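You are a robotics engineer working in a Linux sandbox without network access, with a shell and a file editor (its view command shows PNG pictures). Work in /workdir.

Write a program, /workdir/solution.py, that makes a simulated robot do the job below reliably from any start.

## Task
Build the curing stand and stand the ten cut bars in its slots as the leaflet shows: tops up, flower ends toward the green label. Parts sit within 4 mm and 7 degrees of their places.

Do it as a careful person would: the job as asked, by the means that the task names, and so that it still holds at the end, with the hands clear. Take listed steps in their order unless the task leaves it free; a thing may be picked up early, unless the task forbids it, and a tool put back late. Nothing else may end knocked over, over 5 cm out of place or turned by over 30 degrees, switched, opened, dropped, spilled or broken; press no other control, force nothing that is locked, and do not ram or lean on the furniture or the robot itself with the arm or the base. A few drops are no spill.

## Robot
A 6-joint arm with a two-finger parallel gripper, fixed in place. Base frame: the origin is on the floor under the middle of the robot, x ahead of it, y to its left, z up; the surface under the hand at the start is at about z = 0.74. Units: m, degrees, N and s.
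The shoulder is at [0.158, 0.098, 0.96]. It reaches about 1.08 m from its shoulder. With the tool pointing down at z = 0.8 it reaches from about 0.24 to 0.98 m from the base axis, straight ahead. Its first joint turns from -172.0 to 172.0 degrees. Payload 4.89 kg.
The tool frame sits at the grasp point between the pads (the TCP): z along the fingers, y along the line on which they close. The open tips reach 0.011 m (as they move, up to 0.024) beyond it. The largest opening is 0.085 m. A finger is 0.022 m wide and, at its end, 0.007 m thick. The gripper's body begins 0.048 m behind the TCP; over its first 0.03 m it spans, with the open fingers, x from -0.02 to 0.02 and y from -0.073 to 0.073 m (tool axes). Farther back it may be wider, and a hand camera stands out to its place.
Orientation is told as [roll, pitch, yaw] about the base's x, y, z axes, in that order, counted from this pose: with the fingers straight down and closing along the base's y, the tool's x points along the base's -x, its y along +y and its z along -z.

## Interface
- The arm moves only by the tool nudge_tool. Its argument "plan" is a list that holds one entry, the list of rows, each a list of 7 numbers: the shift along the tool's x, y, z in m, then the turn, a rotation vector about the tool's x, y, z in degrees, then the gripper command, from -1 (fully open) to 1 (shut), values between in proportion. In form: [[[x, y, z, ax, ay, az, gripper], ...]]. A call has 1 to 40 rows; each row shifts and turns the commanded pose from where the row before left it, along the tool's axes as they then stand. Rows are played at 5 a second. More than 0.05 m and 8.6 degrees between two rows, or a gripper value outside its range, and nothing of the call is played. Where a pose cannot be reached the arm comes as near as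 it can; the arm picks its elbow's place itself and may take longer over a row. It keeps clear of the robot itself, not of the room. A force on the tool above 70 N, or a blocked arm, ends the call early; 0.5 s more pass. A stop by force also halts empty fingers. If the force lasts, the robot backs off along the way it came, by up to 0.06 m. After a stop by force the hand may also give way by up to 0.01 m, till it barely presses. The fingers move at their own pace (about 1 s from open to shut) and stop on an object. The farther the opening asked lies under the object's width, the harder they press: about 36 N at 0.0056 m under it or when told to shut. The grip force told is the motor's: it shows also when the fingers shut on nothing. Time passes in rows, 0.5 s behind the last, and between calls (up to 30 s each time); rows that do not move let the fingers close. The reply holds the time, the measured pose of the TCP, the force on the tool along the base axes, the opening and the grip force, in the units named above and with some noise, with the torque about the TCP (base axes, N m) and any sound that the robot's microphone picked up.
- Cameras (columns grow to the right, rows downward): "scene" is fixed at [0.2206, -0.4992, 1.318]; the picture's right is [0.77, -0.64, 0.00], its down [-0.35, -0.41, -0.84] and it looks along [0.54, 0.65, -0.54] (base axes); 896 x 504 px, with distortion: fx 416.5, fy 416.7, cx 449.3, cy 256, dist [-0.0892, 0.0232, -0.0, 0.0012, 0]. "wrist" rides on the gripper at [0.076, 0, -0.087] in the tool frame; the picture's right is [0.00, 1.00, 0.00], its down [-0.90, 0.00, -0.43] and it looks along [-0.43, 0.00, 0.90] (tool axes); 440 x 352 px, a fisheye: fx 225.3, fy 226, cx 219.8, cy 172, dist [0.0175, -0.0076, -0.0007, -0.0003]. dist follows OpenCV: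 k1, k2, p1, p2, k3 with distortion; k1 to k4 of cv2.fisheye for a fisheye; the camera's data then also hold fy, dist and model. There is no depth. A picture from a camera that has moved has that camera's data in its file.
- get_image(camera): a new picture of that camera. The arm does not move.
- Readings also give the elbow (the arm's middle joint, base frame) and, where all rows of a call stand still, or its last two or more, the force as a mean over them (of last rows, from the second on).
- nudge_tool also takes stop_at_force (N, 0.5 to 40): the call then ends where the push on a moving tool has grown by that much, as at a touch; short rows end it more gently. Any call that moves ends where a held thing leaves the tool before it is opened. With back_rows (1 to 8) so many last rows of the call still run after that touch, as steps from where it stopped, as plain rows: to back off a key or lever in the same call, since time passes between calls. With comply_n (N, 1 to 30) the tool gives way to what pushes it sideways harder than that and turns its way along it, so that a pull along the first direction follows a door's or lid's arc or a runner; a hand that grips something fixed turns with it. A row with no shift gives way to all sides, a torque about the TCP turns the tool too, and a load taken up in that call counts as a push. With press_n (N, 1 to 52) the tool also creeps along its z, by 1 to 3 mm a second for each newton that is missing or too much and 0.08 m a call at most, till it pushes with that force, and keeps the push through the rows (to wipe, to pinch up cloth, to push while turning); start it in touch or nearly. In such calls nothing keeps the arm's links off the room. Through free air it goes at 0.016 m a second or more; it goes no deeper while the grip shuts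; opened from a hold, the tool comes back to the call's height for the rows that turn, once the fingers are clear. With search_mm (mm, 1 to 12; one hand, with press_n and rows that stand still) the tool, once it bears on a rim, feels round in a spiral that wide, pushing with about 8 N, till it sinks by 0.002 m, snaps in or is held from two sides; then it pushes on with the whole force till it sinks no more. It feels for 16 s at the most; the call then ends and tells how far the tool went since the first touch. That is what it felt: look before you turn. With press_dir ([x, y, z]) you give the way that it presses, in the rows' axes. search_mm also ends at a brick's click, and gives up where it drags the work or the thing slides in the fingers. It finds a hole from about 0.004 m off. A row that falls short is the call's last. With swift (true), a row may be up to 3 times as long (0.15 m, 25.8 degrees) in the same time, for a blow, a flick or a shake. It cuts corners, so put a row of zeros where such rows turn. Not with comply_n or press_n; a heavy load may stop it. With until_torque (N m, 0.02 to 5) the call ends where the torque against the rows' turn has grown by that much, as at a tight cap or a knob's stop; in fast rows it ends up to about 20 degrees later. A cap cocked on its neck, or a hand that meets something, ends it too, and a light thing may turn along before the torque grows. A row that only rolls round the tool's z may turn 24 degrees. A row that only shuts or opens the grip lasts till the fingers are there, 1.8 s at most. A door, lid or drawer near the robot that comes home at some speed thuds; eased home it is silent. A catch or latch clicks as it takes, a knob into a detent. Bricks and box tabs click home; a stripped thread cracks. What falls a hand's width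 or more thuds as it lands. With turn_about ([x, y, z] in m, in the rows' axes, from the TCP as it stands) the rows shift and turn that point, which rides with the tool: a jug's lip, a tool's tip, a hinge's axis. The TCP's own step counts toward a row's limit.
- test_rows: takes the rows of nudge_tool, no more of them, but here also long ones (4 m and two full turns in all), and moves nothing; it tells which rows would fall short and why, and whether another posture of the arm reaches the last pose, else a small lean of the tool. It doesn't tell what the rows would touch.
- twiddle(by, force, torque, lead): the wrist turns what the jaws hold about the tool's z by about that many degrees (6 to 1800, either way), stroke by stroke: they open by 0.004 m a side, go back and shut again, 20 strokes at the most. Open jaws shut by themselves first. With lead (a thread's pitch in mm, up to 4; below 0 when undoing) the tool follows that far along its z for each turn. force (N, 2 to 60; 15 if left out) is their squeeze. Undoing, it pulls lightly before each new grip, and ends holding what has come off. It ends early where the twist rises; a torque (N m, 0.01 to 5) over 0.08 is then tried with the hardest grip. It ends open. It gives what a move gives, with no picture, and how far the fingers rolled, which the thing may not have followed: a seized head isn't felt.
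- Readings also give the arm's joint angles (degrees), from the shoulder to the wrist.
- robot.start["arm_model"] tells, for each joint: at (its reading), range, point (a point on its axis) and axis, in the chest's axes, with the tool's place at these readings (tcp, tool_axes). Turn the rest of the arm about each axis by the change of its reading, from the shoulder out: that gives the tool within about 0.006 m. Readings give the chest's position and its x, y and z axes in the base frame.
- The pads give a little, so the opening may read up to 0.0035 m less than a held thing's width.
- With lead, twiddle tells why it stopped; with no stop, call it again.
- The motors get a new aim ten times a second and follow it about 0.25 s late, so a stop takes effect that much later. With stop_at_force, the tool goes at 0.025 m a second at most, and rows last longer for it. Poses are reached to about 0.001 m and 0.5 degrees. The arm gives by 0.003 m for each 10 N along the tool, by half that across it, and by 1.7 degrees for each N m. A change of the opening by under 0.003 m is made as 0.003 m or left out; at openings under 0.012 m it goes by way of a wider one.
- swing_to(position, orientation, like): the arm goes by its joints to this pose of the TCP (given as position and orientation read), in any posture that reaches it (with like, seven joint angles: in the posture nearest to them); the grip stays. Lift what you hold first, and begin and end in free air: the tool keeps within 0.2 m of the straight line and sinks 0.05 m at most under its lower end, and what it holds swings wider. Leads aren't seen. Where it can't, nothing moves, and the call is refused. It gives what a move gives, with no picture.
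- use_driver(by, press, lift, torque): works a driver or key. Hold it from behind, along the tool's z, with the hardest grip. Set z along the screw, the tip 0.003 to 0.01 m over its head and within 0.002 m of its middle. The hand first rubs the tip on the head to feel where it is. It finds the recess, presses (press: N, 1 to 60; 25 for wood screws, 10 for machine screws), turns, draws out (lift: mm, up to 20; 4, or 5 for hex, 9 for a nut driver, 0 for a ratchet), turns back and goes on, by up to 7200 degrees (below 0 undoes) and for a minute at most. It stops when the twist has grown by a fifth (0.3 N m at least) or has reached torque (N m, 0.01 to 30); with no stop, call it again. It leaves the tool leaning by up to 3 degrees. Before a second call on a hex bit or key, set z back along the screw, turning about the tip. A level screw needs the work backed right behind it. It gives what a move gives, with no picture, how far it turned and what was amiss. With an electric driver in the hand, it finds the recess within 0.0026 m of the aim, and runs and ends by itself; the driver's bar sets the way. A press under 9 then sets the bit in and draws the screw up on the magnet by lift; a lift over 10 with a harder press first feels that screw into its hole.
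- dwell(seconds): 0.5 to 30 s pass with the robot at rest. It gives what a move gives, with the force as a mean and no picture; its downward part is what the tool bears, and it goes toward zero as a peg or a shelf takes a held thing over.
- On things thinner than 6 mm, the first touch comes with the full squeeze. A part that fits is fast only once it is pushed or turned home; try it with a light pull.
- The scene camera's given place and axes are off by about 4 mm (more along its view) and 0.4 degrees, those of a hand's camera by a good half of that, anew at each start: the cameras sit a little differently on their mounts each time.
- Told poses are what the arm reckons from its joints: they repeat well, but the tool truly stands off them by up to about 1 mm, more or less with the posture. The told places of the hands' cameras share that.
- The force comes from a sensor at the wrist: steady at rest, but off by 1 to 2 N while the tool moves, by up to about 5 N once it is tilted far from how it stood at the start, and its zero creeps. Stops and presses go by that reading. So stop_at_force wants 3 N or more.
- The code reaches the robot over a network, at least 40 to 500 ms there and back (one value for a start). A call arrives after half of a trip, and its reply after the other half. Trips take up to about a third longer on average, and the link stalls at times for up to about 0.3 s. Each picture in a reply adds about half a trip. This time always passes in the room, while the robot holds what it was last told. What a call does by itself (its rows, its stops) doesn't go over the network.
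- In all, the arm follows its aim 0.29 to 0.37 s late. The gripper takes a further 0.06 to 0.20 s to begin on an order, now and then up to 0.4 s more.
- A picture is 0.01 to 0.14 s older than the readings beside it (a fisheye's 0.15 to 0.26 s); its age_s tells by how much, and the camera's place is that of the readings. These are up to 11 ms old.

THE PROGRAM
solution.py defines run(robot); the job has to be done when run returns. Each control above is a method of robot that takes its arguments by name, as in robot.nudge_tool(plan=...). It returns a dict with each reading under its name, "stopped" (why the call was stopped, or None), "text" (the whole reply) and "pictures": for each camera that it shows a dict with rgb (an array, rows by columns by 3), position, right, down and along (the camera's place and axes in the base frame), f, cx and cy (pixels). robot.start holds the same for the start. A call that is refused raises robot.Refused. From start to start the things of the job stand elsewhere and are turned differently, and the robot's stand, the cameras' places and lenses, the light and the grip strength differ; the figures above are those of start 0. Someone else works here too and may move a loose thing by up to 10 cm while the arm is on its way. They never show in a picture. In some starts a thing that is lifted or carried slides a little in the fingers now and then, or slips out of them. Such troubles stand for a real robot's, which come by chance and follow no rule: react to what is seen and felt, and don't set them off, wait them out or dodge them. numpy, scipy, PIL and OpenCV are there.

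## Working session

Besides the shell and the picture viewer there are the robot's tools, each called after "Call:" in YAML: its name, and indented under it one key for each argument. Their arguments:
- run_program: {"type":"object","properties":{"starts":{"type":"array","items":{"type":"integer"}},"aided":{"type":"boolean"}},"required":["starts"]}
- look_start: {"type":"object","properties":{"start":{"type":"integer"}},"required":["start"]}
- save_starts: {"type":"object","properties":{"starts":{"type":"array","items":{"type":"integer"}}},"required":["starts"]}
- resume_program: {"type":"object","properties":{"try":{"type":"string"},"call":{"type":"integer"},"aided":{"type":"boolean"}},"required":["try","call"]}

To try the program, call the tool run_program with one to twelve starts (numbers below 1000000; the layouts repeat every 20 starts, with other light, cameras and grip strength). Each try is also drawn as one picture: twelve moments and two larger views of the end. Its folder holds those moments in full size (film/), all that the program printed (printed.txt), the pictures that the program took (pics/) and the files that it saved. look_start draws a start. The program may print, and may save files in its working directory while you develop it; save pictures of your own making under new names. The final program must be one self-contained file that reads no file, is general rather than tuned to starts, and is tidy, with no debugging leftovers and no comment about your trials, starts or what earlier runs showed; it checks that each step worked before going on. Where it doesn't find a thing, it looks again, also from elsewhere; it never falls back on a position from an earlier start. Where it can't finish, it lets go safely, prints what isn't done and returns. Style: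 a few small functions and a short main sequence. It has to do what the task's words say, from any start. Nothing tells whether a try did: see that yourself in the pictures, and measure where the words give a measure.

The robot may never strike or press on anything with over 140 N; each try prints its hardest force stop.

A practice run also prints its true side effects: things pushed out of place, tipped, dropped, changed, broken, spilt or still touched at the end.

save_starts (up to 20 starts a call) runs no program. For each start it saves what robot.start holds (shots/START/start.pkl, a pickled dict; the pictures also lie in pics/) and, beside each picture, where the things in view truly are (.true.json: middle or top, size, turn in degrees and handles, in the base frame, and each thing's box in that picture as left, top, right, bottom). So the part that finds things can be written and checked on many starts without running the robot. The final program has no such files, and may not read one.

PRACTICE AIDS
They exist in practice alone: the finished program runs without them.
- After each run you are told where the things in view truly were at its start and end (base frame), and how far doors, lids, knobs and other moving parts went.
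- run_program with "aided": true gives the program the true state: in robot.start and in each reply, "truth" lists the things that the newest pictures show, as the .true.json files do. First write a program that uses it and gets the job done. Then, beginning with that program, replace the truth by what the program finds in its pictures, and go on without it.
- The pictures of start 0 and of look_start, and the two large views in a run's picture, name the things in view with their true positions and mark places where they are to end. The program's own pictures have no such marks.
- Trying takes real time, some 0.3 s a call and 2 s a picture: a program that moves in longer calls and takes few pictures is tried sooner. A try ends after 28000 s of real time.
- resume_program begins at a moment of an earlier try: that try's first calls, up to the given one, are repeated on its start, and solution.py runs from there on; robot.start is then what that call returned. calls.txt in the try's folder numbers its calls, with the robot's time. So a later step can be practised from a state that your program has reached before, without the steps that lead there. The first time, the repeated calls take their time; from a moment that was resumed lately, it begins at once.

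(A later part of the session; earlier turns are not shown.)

View /workdir/v/l7.png

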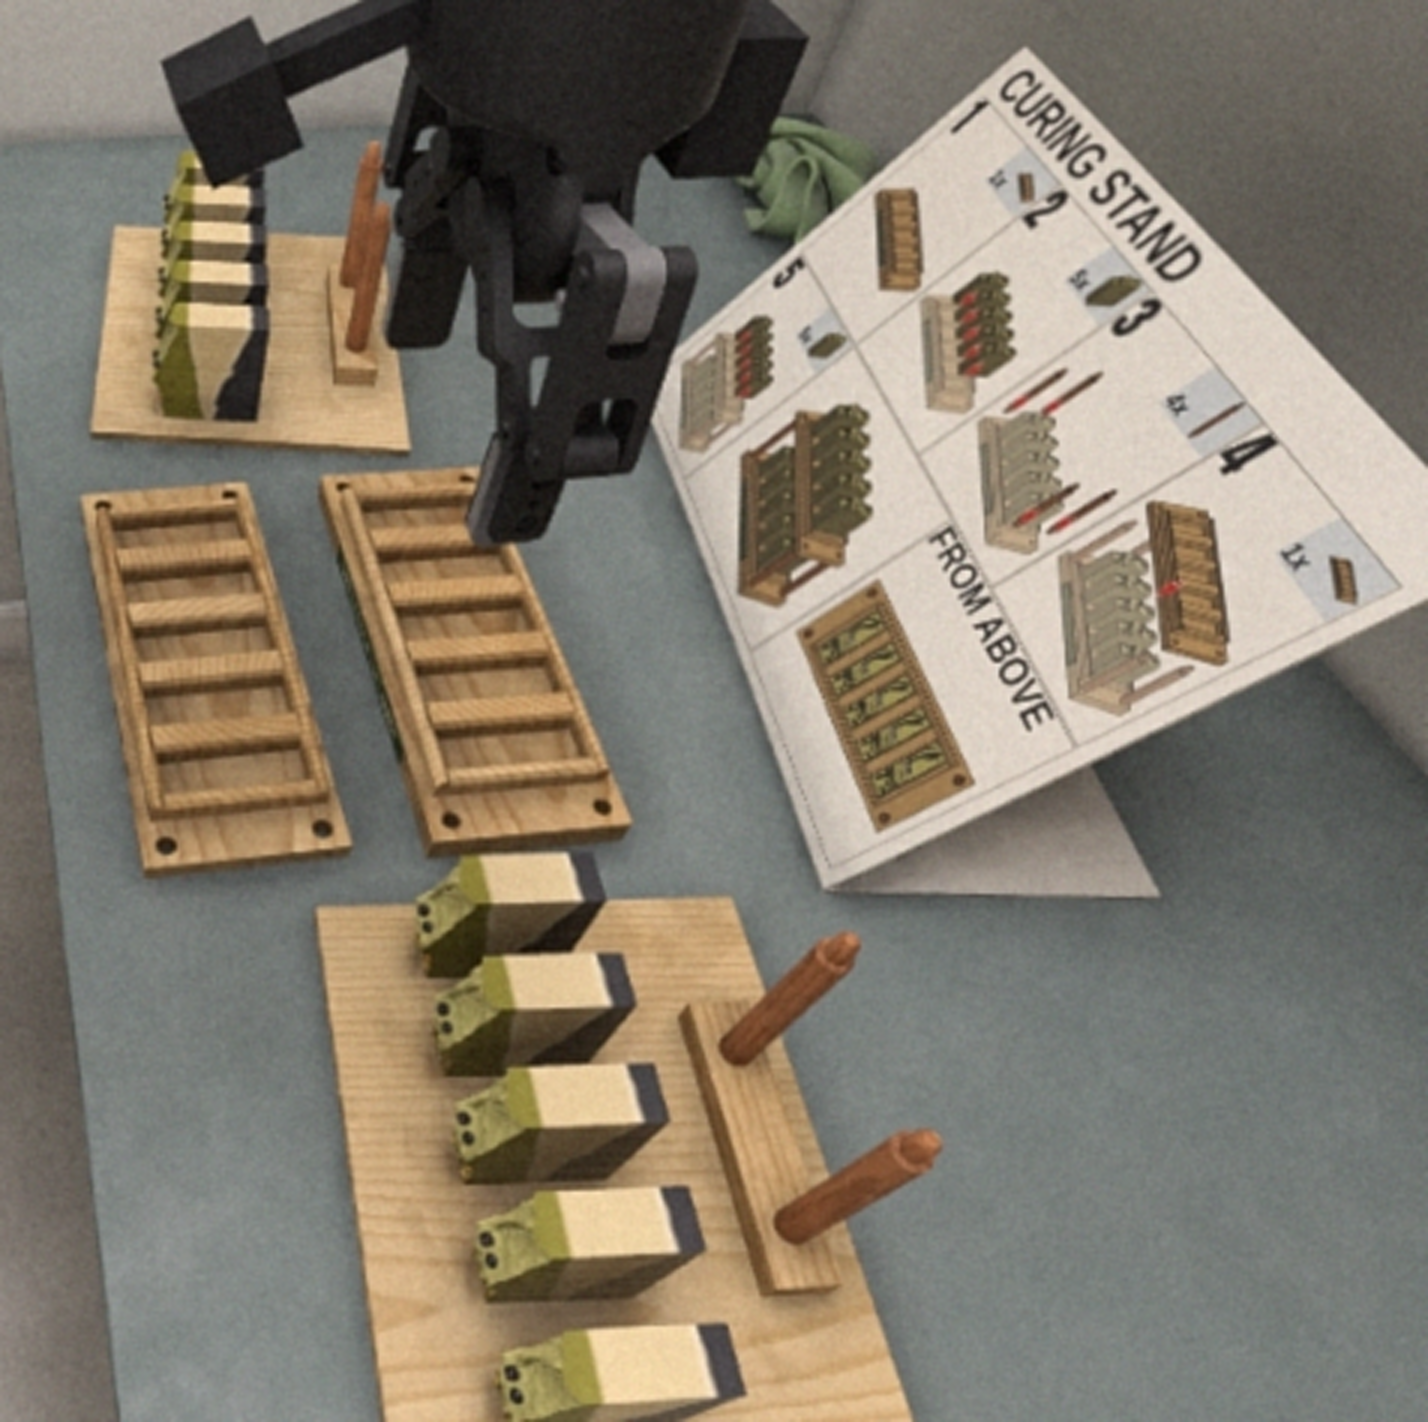

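View /workdir/v/l10.png

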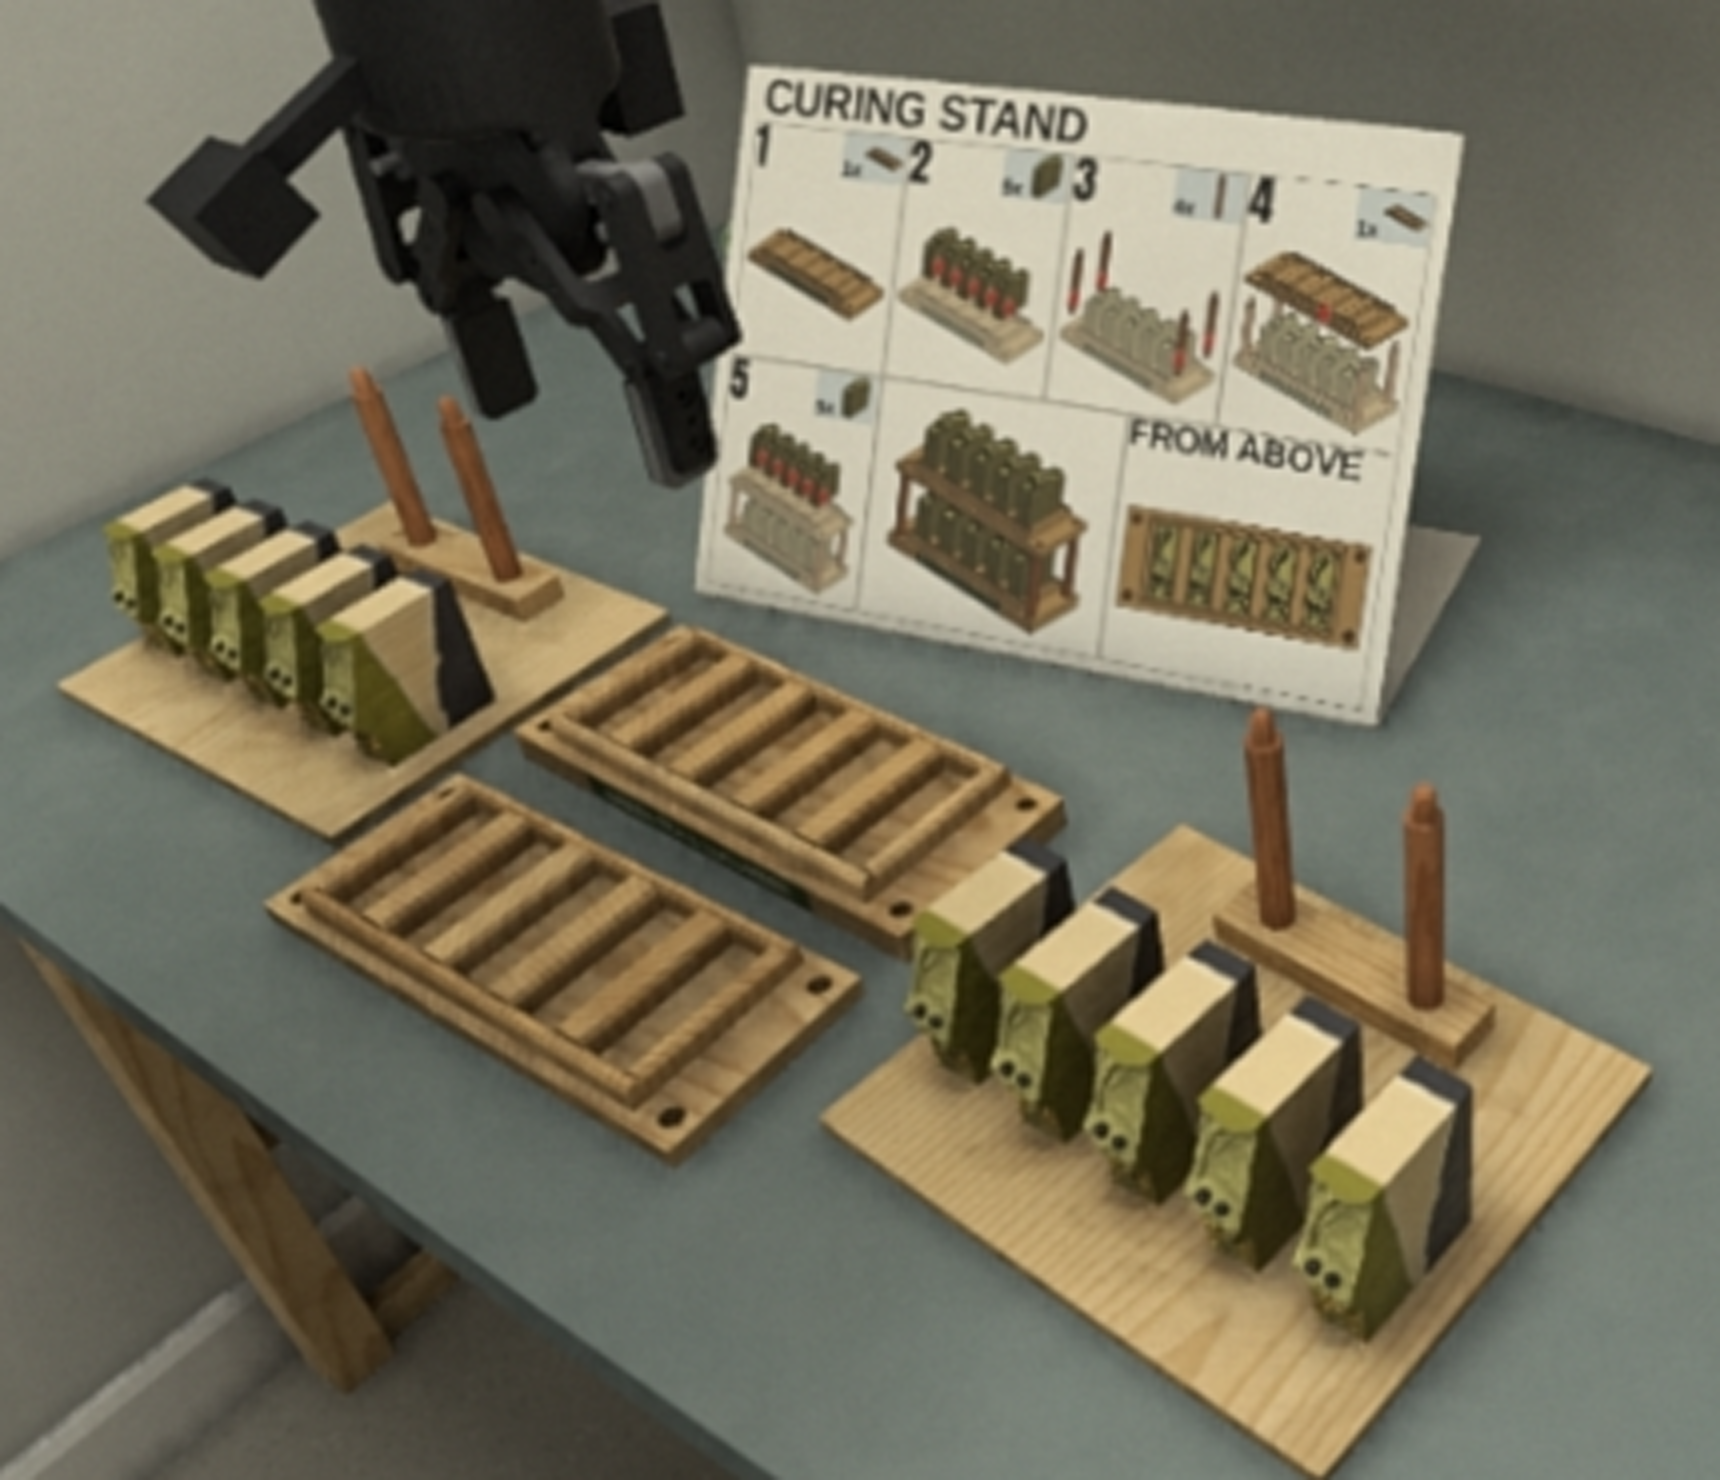

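View /workdir/v/allw.png

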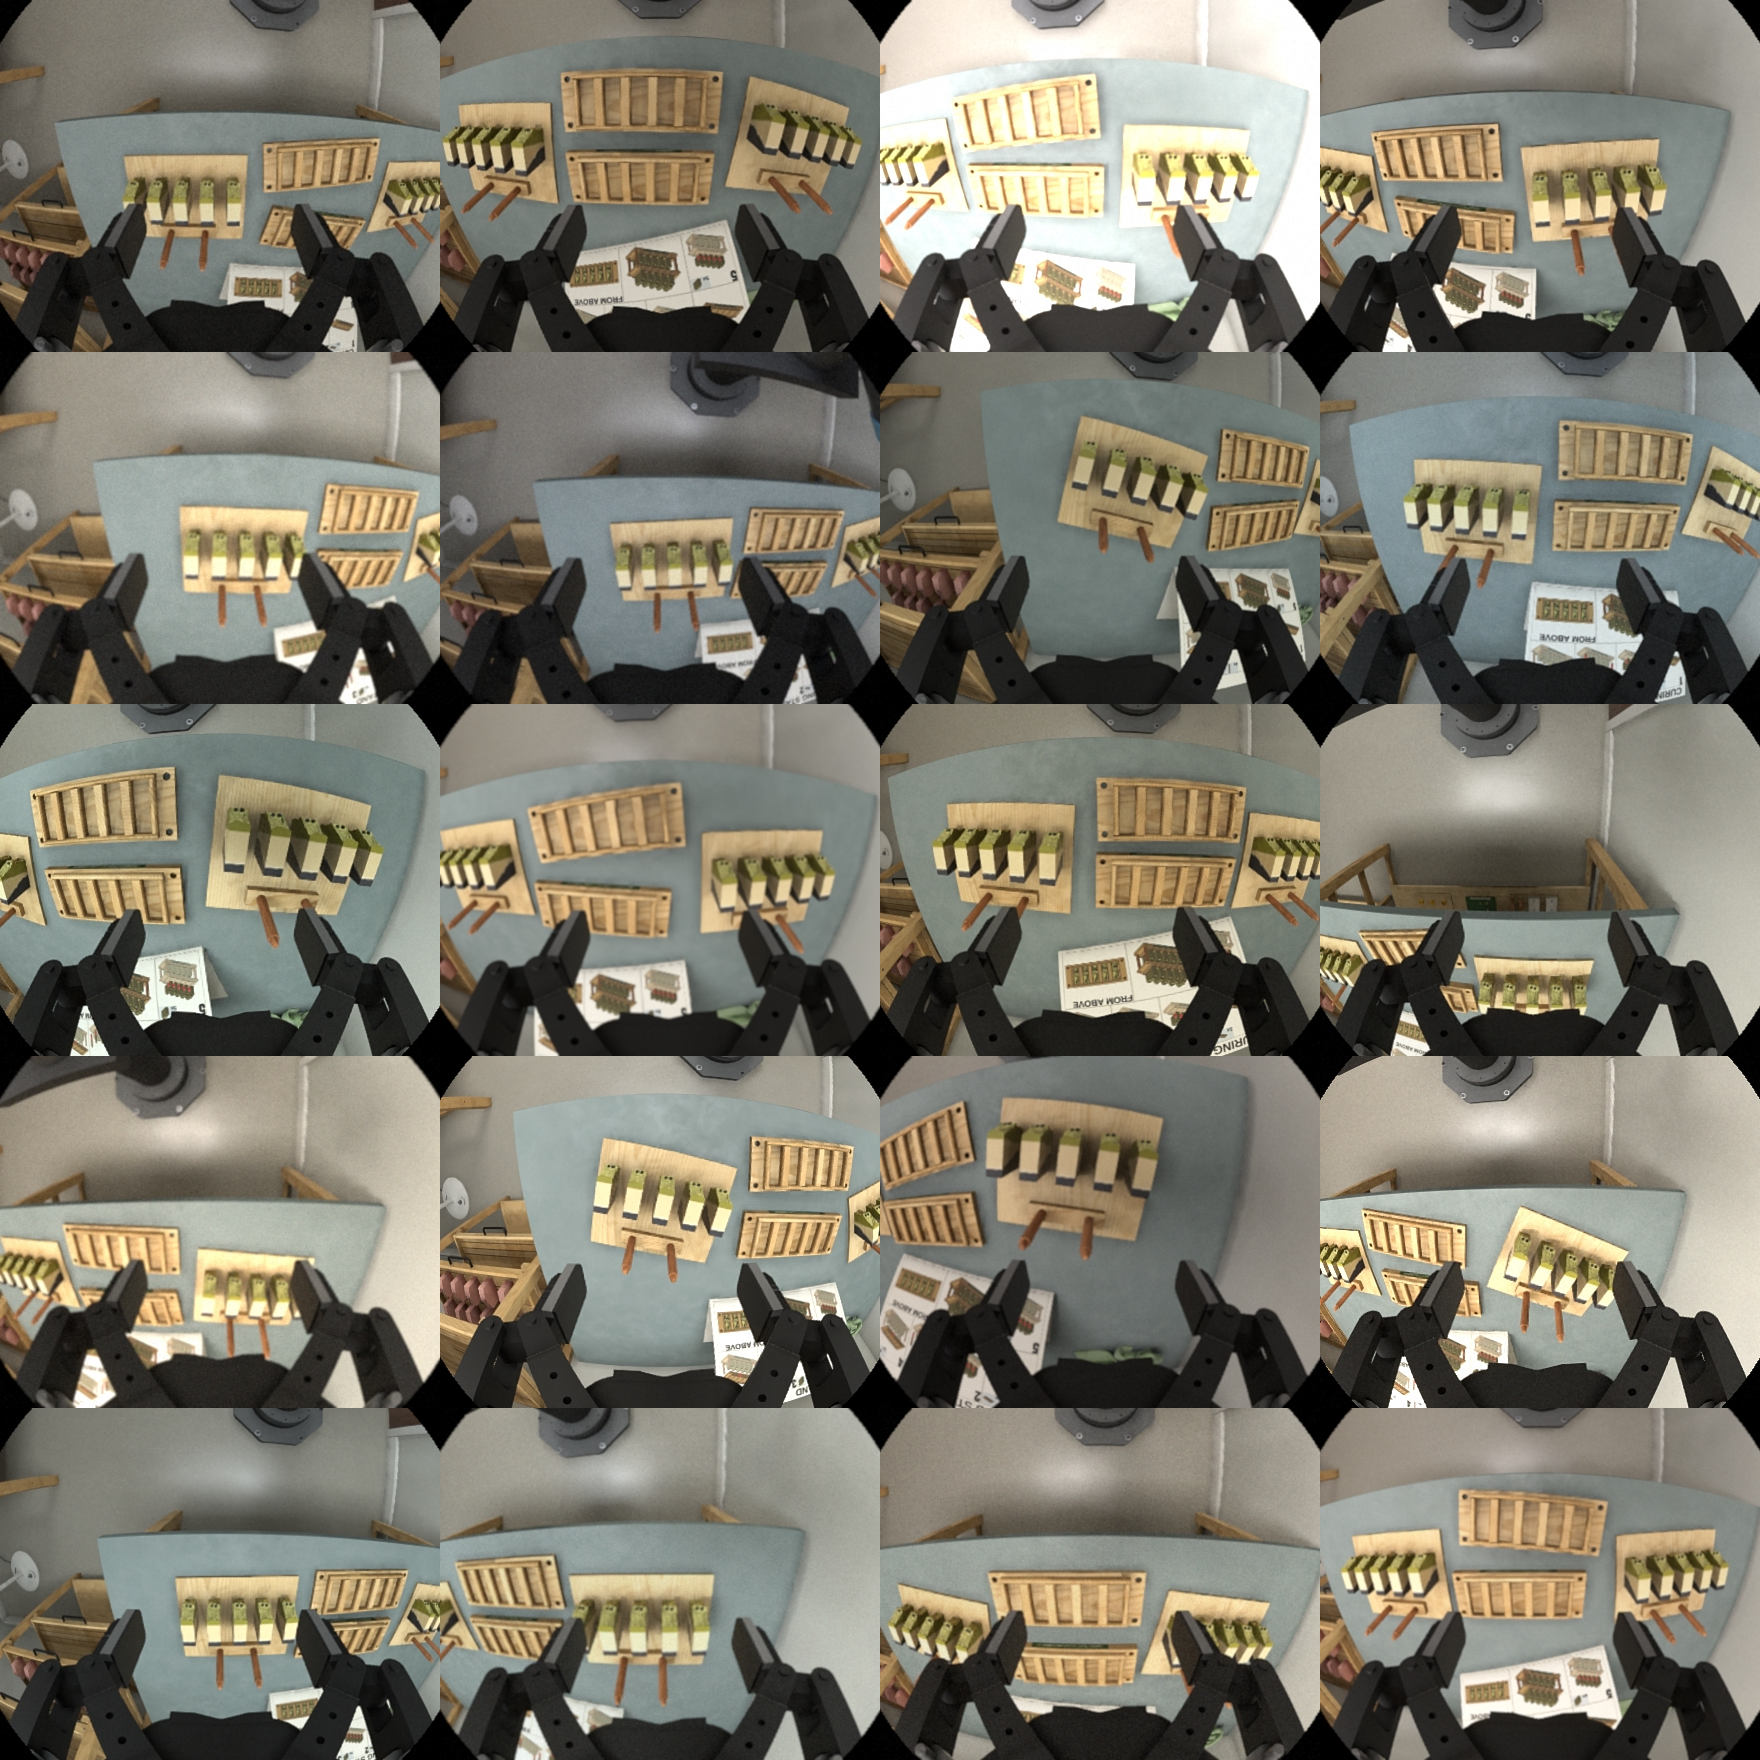

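```bash
cd /workdir; python3 -c "
import json,pickle,cv2,numpy as np
for i in range(20):
    T=json.load(open(f'shots/{i}/pics/000_scene.true.json'))['things']
    b=[t for t in T if 'soap' in t['name']]
    p=[t for t in T if 'post' in t['name']]
    B=[t for t in T if 'base' in t['name']][0]
    D=[t for t in T if 'deck' in t['name']][0]
    print(i,len(b),len(p),set(t['name'] for t in T)-{'cut soap bar','stand post','upper deck','curing stand base'},B['centre'][:2],B['yaw'],'deck',np.round(np.subtract(D['centre'],B['centre'])[:2],3),D['yaw'],'L',np.round(np.subtract(b[2]['centre'],B['centre'])[:2],3),b[2]['yaw'],'R',np.round(np.subtract(b[-3]['centre'],B['centre'])[:2],3),b[-3]['yaw'],set(tuple(t['size']) for t in b),set(t['tilt'] for t in b))
    s=pickle.load(open(f'shots/{i}/start.pkl','rb'))
    w=s['pictures']['wrist']; c=s['pictures']['scene']
    print('      ',w['f'],w['fy'],w['cx'],w['cy'],w['dist'],'|',c['f'],c['dist'])
"
cat > solution.py <<'EOF'
import numpy as np, pickle, time
from scipy.spatial.transform import Rotation as Rot
DOWN=np.diag([-1.,1,-1])
def run(robot):
    st={'r':robot.start}
    def pose():
        r=st['r']; return np.array(r['position']), Rot.from_euler('xyz',r['orientation'],degrees=True).as_matrix()@DOWN
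    shots=[]
    def move(p,R,g=-1):
        p0,R0=pose()
        rv=Rot.from_matrix(R0.T@R).as_rotvec()
        n=int(max(np.linalg.norm(p-p0)/.04,np.degrees(np.linalg.norm(rv))/8))+1
        rows=[]
        for i in range(n):
            Ri=R0@Rot.from_rotvec(rv*i/n).as_matrix()
            rows.append([*(Ri.T@(p-p0)/n),*np.degrees(rv/n),g])
        rows+= [[0]*6+[g]]*2
        st['r']=r=robot.nudge_tool(plan=[[list(map(float,x)) for x in rows]])
        print(np.round(p,4),r['position'],r['orientation'],r['t'],r['contact_force'],r['grip_width'],r['joint angles'],list(r['pictures']))
        q=robot.get_image(camera='wrist')
        shots.append({k:(v if k!='pictures' else {c:dict(x) for c,x in v.items()}) for k,v in q.items()})
        return r
    T=robot.start['truth']
    print(T[0])
    B=np.array([t for t in T if 'base' in t['name']][0]['centre'])
    D=np.array([t for t in T if 'deck' in t['name']][0]['centre'])
    bars=[np.array(t['centre']) for t in T if 'soap' in t['name']]
    def ori(pitch,yaw=0): return Rot.from_euler('yz',[pitch,yaw],degrees=True).as_matrix()@DOWN
    def cam(c,R): return c-R@np.array([.076,0,-.087])
    R=ori(20)
    for c in [D+[0,0,.30],D+[0,0,.2],D+[0,.1,.16],D+[0,-.1,.16]]:
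        r=move(cam(c,R),R)
    print(r['text'])
    R=ori(0)
    for c in [B+[-.05,0,.25],B+[-.05,0.1,.16],B+[-.05,0,.16],B+[-.05,-.08,.16],B+[-.05,-.08,.3],bars[7]+[0,0,.28],bars[7]+[0,0,.22],bars[7]+[-.06,0,.2],bars[9]+[-.02,-.12,.22],bars[9]+[0,-.14,.11],bars[9]+[0,-.14,.3]]:
        r=move(cam(c,R),R)
    pickle.dump(shots,open('shots.pkl','wb'))
    p=np.array([.55,-.3,1.08])
    for yaw,g in [(0,-1),(0,0),(90,0),(90,.4),(90,-1),(180,1)]:
        move(p,ori(0,yaw*.999),g)
        q=robot.get_image(camera='scene')
        shots.append({k:(v if k!='pictures' else {c:dict(x) for c,x in v.items()}) for k,v in q.items()})
    pickle.dump(shots,open('shots.pkl','wb'))
    print(robot.test_rows(plan=[[[0,0,.1,0,0,0,0],[0.6,0,.1,0,0,0,0]]]))
EOF
```

```text
0 10 4 set() [0.815, -0.024] -101.0 deck [-0.187 -0.017] -85.0 L [-0.122  0.303] -88.0 R [-0.128 -0.321] -90.0 {(0.025, 0.078, 0.076)} {90}
       225.3 226.0 219.8 172.0 [ 0.0175 -0.0076 -0.0007 -0.0003] | 416.5 [-0.0892  0.0232 -0.      0.0012  0.    ]
1 10 4 set() [0.684, -0.043] -91.0 deck [-0.148  0.006] -91.0 L [-0.105  0.319] -97.0 R [-0.091 -0.298] -96.0 {(0.025, 0.078, 0.076)} {90}
       225.3 226.0 219.8 172.0 [ 0.0175 -0.0076 -0.0007 -0.0003] | 310.9 [-0.0892  0.0232 -0.      0.0012  0.    ]
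2 10 4 set() [0.669, 0.067] -91.0 deck [-0.15  -0.009] -85.0 L [-0.052  0.307] -89.0 R [-0.079 -0.306] -90.0 {(0.025, 0.078, 0.076)} {90}
       225.3 226.0 219.8 172.0 [ 0.0175 -0.0076 -0.0007 -0.0003] | 455.7 [-0.0892  0.0232 -0.      0.0012  0.    ]
3 10 4 set() [0.653, 0.023] -96.0 deck [-0.168 -0.014] -89.0 L [-0.116  0.299] -85.0 R [-0.112 -0.313] -99.0 {(0.025, 0.078, 0.076)} {90}
       225.3 226.0 219.8 172.0 [ 0.0175 -0.0076 -0.0007 -0.0003] | 386.7 [-0.0892  0.0232 -0.      0.0012  0.    ]
4 10 4 set() [0.79, 0.112] -94.0 deck [-0.162 -0.003] -90.0 L [-0.094  0.314] -77.0 R [-0.085 -0.309] -92.0 {(0.025, 0.078, 0.076)} {90}
       225.3 226.0 219.8 172.0 [ 0.0175 -0.0076 -0.0007 -0.0003] | 302.9 [-0.0892  0.0232 -0.      0.0012  0.    ]
5 10 4 set() [0.633, 0.048] -94.0 deck [-0.144  0.006] -90.0 L [-0.103  0.318] -78.0 R [-0.092 -0.298] -87.0 {(0.025, 0.078, 0.076)} {90}
       225.3 226.0 219.8 172.0 [ 0.0175 -0.0076 -0.0007 -0.0003] | 355.1 [-0.0892  0.0232 -0.      0.0012  0.    ]
6 10 4 set() [0.662, 0.123] -84.0 deck [-0.156 -0.004] -89.0 L [-0.099  0.305] -96.0 R [-0.109 -0.317] -105.0 {(0.025, 0.078, 0.076)} {90}
       225.3 226.0 219.8 172.0 [ 0.0175 -0.0076 -0.0007 -0.0003] | 430.8 [-0.0892  0.0232 -0.      0.0012  0.    ]
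7 10 4 set() [0.678, -0.045] -91.0 deck [-0.154  0.006] -90.0 L [-0.096  0.325] -101.0 R [-0.06  -0.301] -96.0 {(0.025, 0.078, 0.076)} {90}
       225.3 226.0 219.8 172.0 [ 0.0175 -0.0076 -0.0007 -0.0003] | 419.2 [-0.0892  0.0232 -0.      0.0012  0.    ]
8 10 4 set() [0.632, 0.026] -90.0 deck [-0.154 -0.001] -90.0 L [-0.103  0.323] -96.0 R [-0.069 -0.315] -100.0 {(0.025, 0.078, 0.076)} {90}
       225.3 226.0 219.8 172.0 [ 0.0175 -0.0076 -0.0007 -0.0003] | 452.3 [-0.0892  0.0232 -0.      0.0012  0.    ]
9 10 4 set() [0.757, -0.001] -94.0 deck [-0.174  0.021] -84.0 L [-0.091  0.33 ] -86.0 R [-0.12  -0.294] -90.0 {(0.025, 0.078, 0.076)} {90}
       225.3 226.0 219.8 172.0 [ 0.0175 -0.0076 -0.0007 -0.0003] | 302.9 [-0.0892  0.0232 -0.      0.0012  0.    ]
10 10 4 set() [0.636, -0.027] -91.0 deck [-0.137  0.003] -89.0 L [-0.076  0.295] -88.0 R [-0.079 -0.31 ] -95.0 {(0.025, 0.078, 0.076)} {90}
       225.3 226.0 219.8 172.0 [ 0.0175 -0.0076 -0.0007 -0.0003] | 444.3 [-0.0892  0.0232 -0.      0.0012  0.    ]
11 10 4 set() [0.83, -0.077] -93.0 deck [-0.159 -0.003] -82.0 L [-0.077  0.294] -92.0 R [-0.071 -0.312] -87.0 {(0.025, 0.078, 0.076)} {90}
       225.3 226.0 219.8 172.0 [ 0.0175 -0.0076 -0.0007 -0.0003] | 387.6 [-0.0892  0.0232 -0.      0.0012  0.    ]
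12 10 4 set() [0.704, 0.058] -86.0 deck [-0.176  0.012] -92.0 L [-0.089  0.314] -96.0 R [-0.114 -0.297] -92.0 {(0.025, 0.078, 0.076)} {90}
       225.3 226.0 219.8 172.0 [ 0.0175 -0.0076 -0.0007 -0.0003] | 367.1 [-0.0892  0.0232 -0.      0.0012  0.    ]
13 10 4 set() [0.705, 0.015] -90.0 deck [-0.163  0.001] -86.0 L [-0.083  0.31 ] -65.0 R [-0.097 -0.309] -103.0 {(0.025, 0.078, 0.076)} {90}
       225.3 226.0 219.8 172.0 [ 0.0175 -0.0076 -0.0007 -0.0003] | 380.3 [-0.0892  0.0232 -0.      0.0012  0.    ]
14 10 4 set() [0.652, -0.104] -90.0 deck [-0.151  0.008] -83.0 L [-0.118  0.333] -99.0 R [-0.106 -0.288] -91.0 {(0.025, 0.078, 0.076)} {90}
       225.3 226.0 219.8 172.0 [ 0.0175 -0.0076 -0.0007 -0.0003] | 397.8 [-0.0892  0.0232 -0.      0.0012  0.    ]
15 10 4 set() [0.746, -0.034] -95.0 deck [-0.164 -0.01 ] -99.0 L [-0.113  0.341] -114.0 R [-0.111 -0.314] -93.0 {(0.025, 0.078, 0.076)} {90}
       225.3 226.0 219.8 172.0 [ 0.0175 -0.0076 -0.0007 -0.0003] | 306.5 [-0.0892  0.0232 -0.      0.0012  0.    ]
16 10 4 set() [0.788, 0.045] -92.0 deck [-0.138  0.012] -88.0 L [-0.07   0.337] -95.0 R [-0.098 -0.297] -89.0 {(0.025, 0.078, 0.076)} {90}
       225.3 226.0 219.8 172.0 [ 0.0175 -0.0076 -0.0007 -0.0003] | 302.9 [-0.0892  0.0232 -0.      0.0012  0.    ]
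17 10 4 set() [0.672, 0.022] -89.0 deck [-0.143  0.013] -89.0 L [-0.084  0.305] -90.0 R [-0.061 -0.319] -86.0 {(0.025, 0.078, 0.076)} {90}
       225.3 226.0 219.8 172.0 [ 0.0175 -0.0076 -0.0007 -0.0003] | 449.0 [-0.0892  0.0232 -0.      0.0012  0.    ]
18 10 4 set() [0.755, -0.085] -90.0 deck [-0.165  0.   ] -90.0 L [-0.09   0.306] -98.0 R [-0.097 -0.3  ] -100.0 {(0.025, 0.078, 0.076)} {90}
       225.3 226.0 219.8 172.0 [ 0.0175 -0.0076 -0.0007 -0.0003] | 341.4 [-0.0892  0.0232 -0.      0.0012  0.    ]
19 10 4 set() [0.723, -0.054] -90.0 deck [-0.156  0.028] -95.0 L [-0.073  0.336] -82.0 R [-0.073 -0.29 ] -91.0 {(0.025, 0.078, 0.076)} {90}
       225.3 226.0 219.8 172.0 [ 0.0175 -0.0076 -0.0007 -0.0003] | 358.3 [-0.0892  0.0232 -0.      0.0012  0.    ]
```

Call:
run_program:
  starts: [7]
  aided: true

```text
start 7: the program ran to its end; ended at 67 s after 49 calls; force stops 0; side effects: none; picture: runs/002_start7/film.png
truly, at the start (base frame, m): curing stand base middle [0.678, -0.045, 0.756], turned -91.0 degrees; upper deck middle [0.524, -0.039, 0.753], turned -90.0 degrees; cut soap bar middle [0.601, 0.378, 0.788], turned -101.0 degrees; cut soap bar middle [0.591, 0.329, 0.788], turned -101.0 degrees; cut soap bar middle [0.582, 0.28, 0.788], turned -101.0 degrees; cut soap bar middle [0.572, 0.231, 0.788], turned -101.0 degrees; cut soap bar middle [0.563, 0.182, 0.788], turned -101.0 degrees; stand post middle [0.696, 0.299, 0.815], turned -101.0 degrees; stand post middle [0.68, 0.22, 0.815], turned -101.0 degrees; cut soap bar middle [0.627, -0.246, 0.788], turned -96.0 degrees; cut soap bar middle [0.623, -0.296, 0.788], turned -96.0 degrees; cut soap bar middle [0.618, -0.346, 0.788], turned -96.0 degrees; cut soap bar middle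 [0.613, -0.396, 0.788], turned -96.0 degrees; cut soap bar middle [0.608, -0.445, 0.788], turned -96.0 degrees; stand post middle [0.729, -0.316, 0.815], turned -96.0 degrees; stand post middle [0.722, -0.396, 0.815], turned -96.0 degrees
truly, at the end (base frame, m): curing stand base middle [0.678, -0.045, 0.756], turned -91.0 degrees; upper deck middle [0.486, -0.055, 0.753], turned -90.0 degrees; cut soap bar middle [0.601, 0.378, 0.788], turned -101.0 degrees; cut soap bar middle [0.591, 0.329, 0.788], turned -101.0 degrees; cut soap bar middle [0.582, 0.28, 0.788], turned -101.0 degrees; cut soap bar middle [0.572, 0.231, 0.788], turned -101.0 degrees; cut soap bar middle [0.563, 0.182, 0.788], turned -101.0 degrees; stand post middle [0.696, 0.299, 0.815], turned -101.0 degrees; stand post middle [0.68, 0.22, 0.815], turned -101.0 degrees; cut soap bar middle [0.627, -0.246, 0.788], turned -96.0 degrees; cut soap bar middle [0.623, -0.296, 0.788], turned -96.0 degrees; cut soap bar middle [0.618, -0.346, 0.788], turned -96.0 degrees; cut soap bar middle [0.613, -0.396, 0.788], turned -96.0 degrees; cut soap bar middle [0.608, -0.445, 0.788], turned -96.0 degrees; stand post middle [0.729, -0.316, 0.815], turned -96.0 degrees; stand post middle [0.722, -0.396, 0.815], turned -96.0 degrees
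w 2 (row 2: joint 6 at its end (1 is at the shoulder); short by 0.328 m and 1.0 degrees; no clear posture reaches the last pose from here)', 'truth': [{'name': 'curing stand base', 'centre': [0.678, -0.045, 0.756], 'size': [0.28, 0.11, 0.032], 'yaw': -91.0, 'tilt': 0, 'foot_top_z': [0.74, 0.772]}, {'name': 'upper deck', 'centre': [0.486, -0.055, 0.753], 'size': [0.28, 0.11, 0.026], 'yaw': -90.0, 'tilt': 0, 'foot_top_z': [0.74, 0.766]}, {'name': 'cut soap bar', 'centre': [0.601, 0.378, 0.788], 'size': [0.025, 0.078, 0.076], 'yaw': -101.0, 'tilt': 90, 'foot_top_z': [0.749, 0.827]}, {'name': 'cut soap bar', 'centre': [0.591, 0.329, 0.788], 'size': [0.025, 0.078, 0.076], 'yaw': -101.0, 'tilt': 90, 'foot_top_z': [0.749, 0.827]}, {'name': 'cut soap bar', 'centre': [0.582, 0.28, 0.788], 'size': [0.025, 0.078, 0.076], 'yaw': -101.0, 'tilt': 90, 'foot_top_z': [0.749, 0.827]}, {'name': 'cut soap bar', 'centre': [0.572, 0.231, 0.788], 'size': [0.025, 0.078, 0.076], 'yaw': -101.0, 'tilt': 90, 'foot_top_z': [0.749, 0.827]}, {'name': 'cut soap bar', 'centre': [0.563, 0.182, 0.788], 'size': [0.025, 0.078, 0.076], 'yaw': -101.0, 'tilt': 90, 'foot_top_z': [0.749, 0.827]}, {'name': 'stand post', 'centre': [0.696, 0.299, 0.815], 'size': [0.016, 0.016, 0.128], 'yaw': -101.0, 'tilt': 0, 'foot_top_z': [0.751, 0.879]}, {'name': 'stand post', 'centre': [0.68, 0.22, 0.815], 'size': [0.016, 0.016, 0.128], 'yaw': -101.0, 'tilt': 0, 'foot_top_z': [0.751, 0.879]}, {'name': 'cut soap bar', 'centre': [0.627, -0.246, 0.788], 'size': [0.025, 0.078, 0.076], 'yaw': -96.0, 'tilt': 90, 'foot_top_z': [0.749, 0.827]}, {'name': 'cut soap bar', 'centre': [0.623, -0.296, 0.788], 'size': [0.025, 0.078, 0.076], 'yaw': -96.0, 'tilt': 90, 'foot_top_z': [0.749, 0.827]}, {'name': 'cut soap bar', 'centre': [0.618, -0.346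, 0.788], 'size': [0.025, 0.078, 0.076], 'yaw': -96.0, 'tilt': 90, 'foot_top_z': [0.749, 0.827]}, {'name': 'cut soap bar', 'centre': [0.613, -0.396, 0.788], 'size': [0.025, 0.078, 0.076], 'yaw': -96.0, 'tilt': 90, 'foot_top_z': [0.749, 0.827]}, {'name': 'cut soap bar', 'centre': [0.608, -0.445, 0.788], 'size': [0.025, 0.078, 0.076], 'yaw': -96.0, 'tilt': 90, 'foot_top_z': [0.749, 0.827]}, {'name': 'stand post', 'centre': [0.729, -0.316, 0.815], 'size': [0.016, 0.016, 0.128], 'yaw': -96.0, 'tilt': 0, 'foot_top_z': [0.751, 0.879]}, {'name': 'stand post', 'centre': [0.722, -0.396, 0.815], 'size': [0.016, 0.016, 0.128], 'yaw': -96.0, 'tilt': 0, 'foot_top_z': [0.751, 0.879]}], 'pictures': {}}
```

```bash
cd /workdir; ls runs/002_start7 runs/002_start7/pics | head -40; cut -c1-400 runs/002_start7/printed.txt; head -20 runs/002_start7/calls.txt | cut -c1-200
python3 -c "
import pickle,cv2,numpy as np
S=pickle.load(open('runs/002_start7/shots.pkl','rb'))
w=[s['pictures']['wrist']['rgb'] for s in S if 'wrist' in s['pictures']]
print(len(w))
m=np.vstack([np.hstack(w[r*4:r*4+4]) for r in range(5)])
cv2.imwrite('v/a.png',m[...,::-1])
for s in S: print([t['centre'] for t in s['truth'] if 'deck' in t['name']],end=' ')
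"
```

```text
runs/002_start7:
calls.txt
film
film.png
pics
printed.txt
shots.pkl
solution.py

runs/002_start7/pics:
000_scene.json
000_scene.png
000_wrist.json
000_wrist.png
002_wrist.json
002_wrist.png
005_wrist.json
005_wrist.png
007_wrist.json
007_wrist.png
010_wrist.json
010_wrist.png
012_wrist.json
012_wrist.png
015_wrist.json
015_wrist.png
017_wrist.json
017_wrist.png
020_wrist.json
020_wrist.png
022_wrist.json
022_wrist.png
025_wrist.json
025_wrist.png
027_wrist.json
027_wrist.png
029_wrist.json
029_wrist.png
032_wrist.json
032_wrist.png
{'name': 'curing stand base', 'centre': [0.678, -0.045, 0.756], 'size': [0.28, 0.11, 0.032], 'yaw': -91.0, 'tilt': 0, 'foot_top_z': [0.74, 0.772]}
[ 0.5657 -0.039   0.9453] [0.5651, -0.0387, 0.9455] [0.0, 20.1, 0.0] 2.5 [-0.5, -0.9, 0.5] 0.0851 [-16.9, 16.8, 0.0, 97.5, 95.0, 95.7, -15.9] []
[ 0.5657 -0.039   0.8453] [0.5663, -0.039, 0.845] [0.0, 19.9, -0.1] 5.2 [-0.5, -0.4, 0.7] 0.0851 [-16.9, 24.0, 0.0, 104.4, 109.2, 95.6, -15.9] []
[0.5657 0.061  0.8053] [0.5656, 0.0608, 0.8049] [0.0, 19.9, -0.1] 7.9 [-0.5, -0.8, 0.7] 0.0851 [-7.2, 27.7, 0.0, 105.9, 113.8, 92.4, -6.7] []
[ 0.5657 -0.139   0.8053] [0.5658, -0.1396, 0.8056] [-0.1, 20.0, 0.3] 11.0 [-0.6, 0.0, 0.3] 0.0851 [-26.1, 29.2, 0.0, 103.7, 114.9, 98.8, -25.0] []
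t: 11.0
position: [0.5658, -0.1396, 0.8056]
orientation: [-0.1, 20.0, 0.3]
contact_force: [-0.6, 0.0, 0.3]
mean force: [-0.35, -0.73, 0.27]
moment: [-0.01, -0.07, 0.0]
grip_width: 0.0851
finger_force: 0.0
joint angles: [-26.1, 29.2, 0.0, 103.7, 114.9, 98.8, -25.0]
elbow: [0.2488, -0.0852, 1.331]
joints allow a turn about the tool's z of: [200.0, -150.0]
chest position: [0.0001, -0.0, 0.9602]
chest axes: [[1.0, -0.0001, 0.0], [0.0001, 1.0, 0.0], [0.0, 0.0, 1.0]]
[ 0.704 -0.045  0.919] [0.7051, -0.0444, 0.919] [0.0, 0.3, -0.2] 14.3 [-0.3, -0.3, 0.0] 0.0851 [-15.9, 25.9, 0.0, 91.6, 117.2, 90.0, -15.7] []
[0.704 0.055 0.829] [0.7039, 0.0544, 0.8288] [0.0, -0.2, -0.2] 17.4 [-0.1, -0.5, 0.3] 0.0851 [-7.2, 32.4, 0.0, 96.8, 129.4, 89.9, -7.0] []
[ 0.704 -0.045  0.829] [0.7041, -0.0447, 0.8292] [0.1, -0.1, 0.3] 20.1 [-0.1, 0.3, 0.1] 0.0851 [-16.0, 32.4, 0.0, 96.9, 129.4, 89.9, -16.3] []
[ 0.704 -0.125  0.829] [0.7038, -0.1255, 0.8292] [-0.1, 0.3, 0.0] 22.8 [-0.1, 0.3, 0.1] 0.0851 [-22.8, 33.6, 0.0, 94.6, 128.0, 90.2, -22.7] []
[ 0.704 -0.125  0.969] [0.7037, -0.1256, 0.9688] [0.3, -0.1, 0.0] 25.8 [-0.1, -0.2, -0.4] 0.0851 [-22.9, 24.2, 0.0, 86.1, 110.3, 89.7, -22.9] []
[ 0.694 -0.346  0.981] [0.6942, -0.3455, 0.9823] [-0.1, 0.0, 0.0] 29.1 [0.2, 0.4, -0.1] 0.0851 [-39.2, 32.6, 0.0, 71.3, 103.9, 90.1, -39.2] []
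[ 0.694 -0.346  0.921] [0.6944, -0.3452, 0.921] [-0.2, 0.0, 0.0] 31.6 [0.1, -0.3, 0.7] 0.0851 [-39.2, 35.2, 0.0, 76.4, 111.7, 90.1, -39.2] []
[ 0.634 -0.346  0.901] [0.6339, -0.3462, 0.9009] [-0.2, 0.0, 0.0] 34.1 [0.5, 0.1, 0.4] 0.0851 [-42.6, 29.8, 0.0, 88.5, 118.5, 90.1, -42.6] []
[ 0.664 -0.565  0.921] [0.6638, -0.5655, 0.9199] [0.3, 0.0, 0.0] 37.4 [0.1, -0.1, 0.1] 0.0851 [-52.5, 51.0, 0.0, 48.5, 99.4, 89.8, -52.5] []
[ 0.684 -0.585  0.811] [0.6837, -0.5857, 0.8106] [-0.1, -0.2, 0.0] 40.1 [-0.3, 0.1, 0.4] 0.0851 [-52.2, 60.5, 0.0, 46.9, 107.5, 89.8, -52.3] []
[ 0.684 -0.585  1.001] [0.6849, -0.5845, 1.0014] [-0.1, 0.2, 0.0] 43.2 [0.2, -0.3, -0.3] 0.0851 [-52.0, 57.1, 0.0, 25.1, 82.2, 90.2, -52.1] []
[ 0.55 -0.3   1.08] [0.5503, -0.3008, 1.0807] [0.2, -0.1, 0.0] 47.2 [0.3, -0.8, 0.2] 0.0851 [-45.1, 9.7, 0.0, 88.6, 98.2, 89.8, -45.1] []
[ 0.55 -0.3   1.08] [0.5491, -0.2997, 1.0792] [-0.1, 0.0, 0.0] 50.2 [0.1, -0.6, 0.2] 0.0429 [-44.9, 9.5, 0.0, 89.0, 98.6, 90.1, -44.9] []
[ 0.55 -0.3   1.08] [0.5505, -0.2999, 1.0805] [-0.1, 0.0, 89.9] 55.4 [0.2, -0.3, 0.1] 0.0429 [-45.0, 9.6, 0.0, 88.8, 98.4, 89.9, -134.8] []
[ 0.55 -0.3   1.08] [0.5506, -0.2999, 1.0805] [0.4, -0.1, 89.8] 58.4 [-0.4, 0.1, 0.3] 0.0261 [-44.8, 9.8, 0.0, 88.4, 97.9, 90.2, -134.7] []
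[ 0.55 -0.3   1.08] [0.5497, -0.3006, 1.0801] [-0.2, -0.1, 89.8] 61.3 [0.0, -0.2, -0.1] 0.0848 [-45.1, 9.5, 0.0, 88.8, 98.4, 89.8, -135.0] []
[ 0.55 -0.3   1.08] [0.551, -0.2984, 1.0797] [0.2, 0.3, 130.7] 64.9 [0.2, -0.5, 0.2] 0.0 [-44.7, 9.5, 0.0, 89.0, 98.7, 90.3, -175.4] []
{'stopped': None, 'text': 'would fall short: row 2 (row 2: joint 6 at its end (1 is at the shoulder); short by 0.328 m and 1.0 degrees; no clear posture reaches the last pose from here)', 'would fall short': 'row 2 (row 2: joint 6 at its end (1 is at the shoulder); short by 0.328 m and 1.0 degrees; no clear posture reaches the last pose from here)', 'truth': [{'name': 'curing stand base', 'centre'
1 2.5 s nudge_tool
2 2.9 s get_image
3 5.2 s nudge_tool
4 5.6 s get_image
5 7.9 s nudge_tool
6 8.3 s get_image
7 11.0 s nudge_tool
8 11.4 s get_image
9 14.3 s nudge_tool
10 14.8 s get_image
11 17.4 s nudge_tool
12 17.8 s get_image
13 20.1 s nudge_tool
14 20.5 s get_image
15 22.8 s nudge_tool
16 23.2 s get_image
17 25.8 s nudge_tool
18 26.2 s get_image
19 29.1 s nudge_tool
20 29.5 s get_image
21
[[0.524, -0.039, 0.753]] [[0.524, -0.039, 0.753]] [[0.486, -0.055, 0.753]] [[0.486, -0.055, 0.753]] [[0.486, -0.055, 0.753]] [[0.486, -0.055, 0.753]] [[0.486, -0.055, 0.753]] [[0.486, -0.055, 0.753]] [[0.486, -0.055, 0.753]] [[0.486, -0.055, 0.753]] [[0.486, -0.055, 0.753]] [[0.486, -0.055, 0.753]] [[0.486, -0.055, 0.753]] [[0.486, -0.055, 0.753]] [[0.486, -0.055, 0.753]] [[0.486, -0.055, 0.753]] [[0.486, -0.055, 0.753]] [[0.486, -0.055, 0.753]] [[0.486, -0.055, 0.753]] [[0.486, -0.055, 0.753]] [[0.486, -0.055, 0.753]] [[0.486, -0.055, 0.753]] [[0.486, -0.055, 0.753]] [[0.486, -0.055, 0.753]] [[0.486, -0.055, 0.753]] [[0.486, -0.055, 0.753]] [[0.486, -0.055, 0.753]] 
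```

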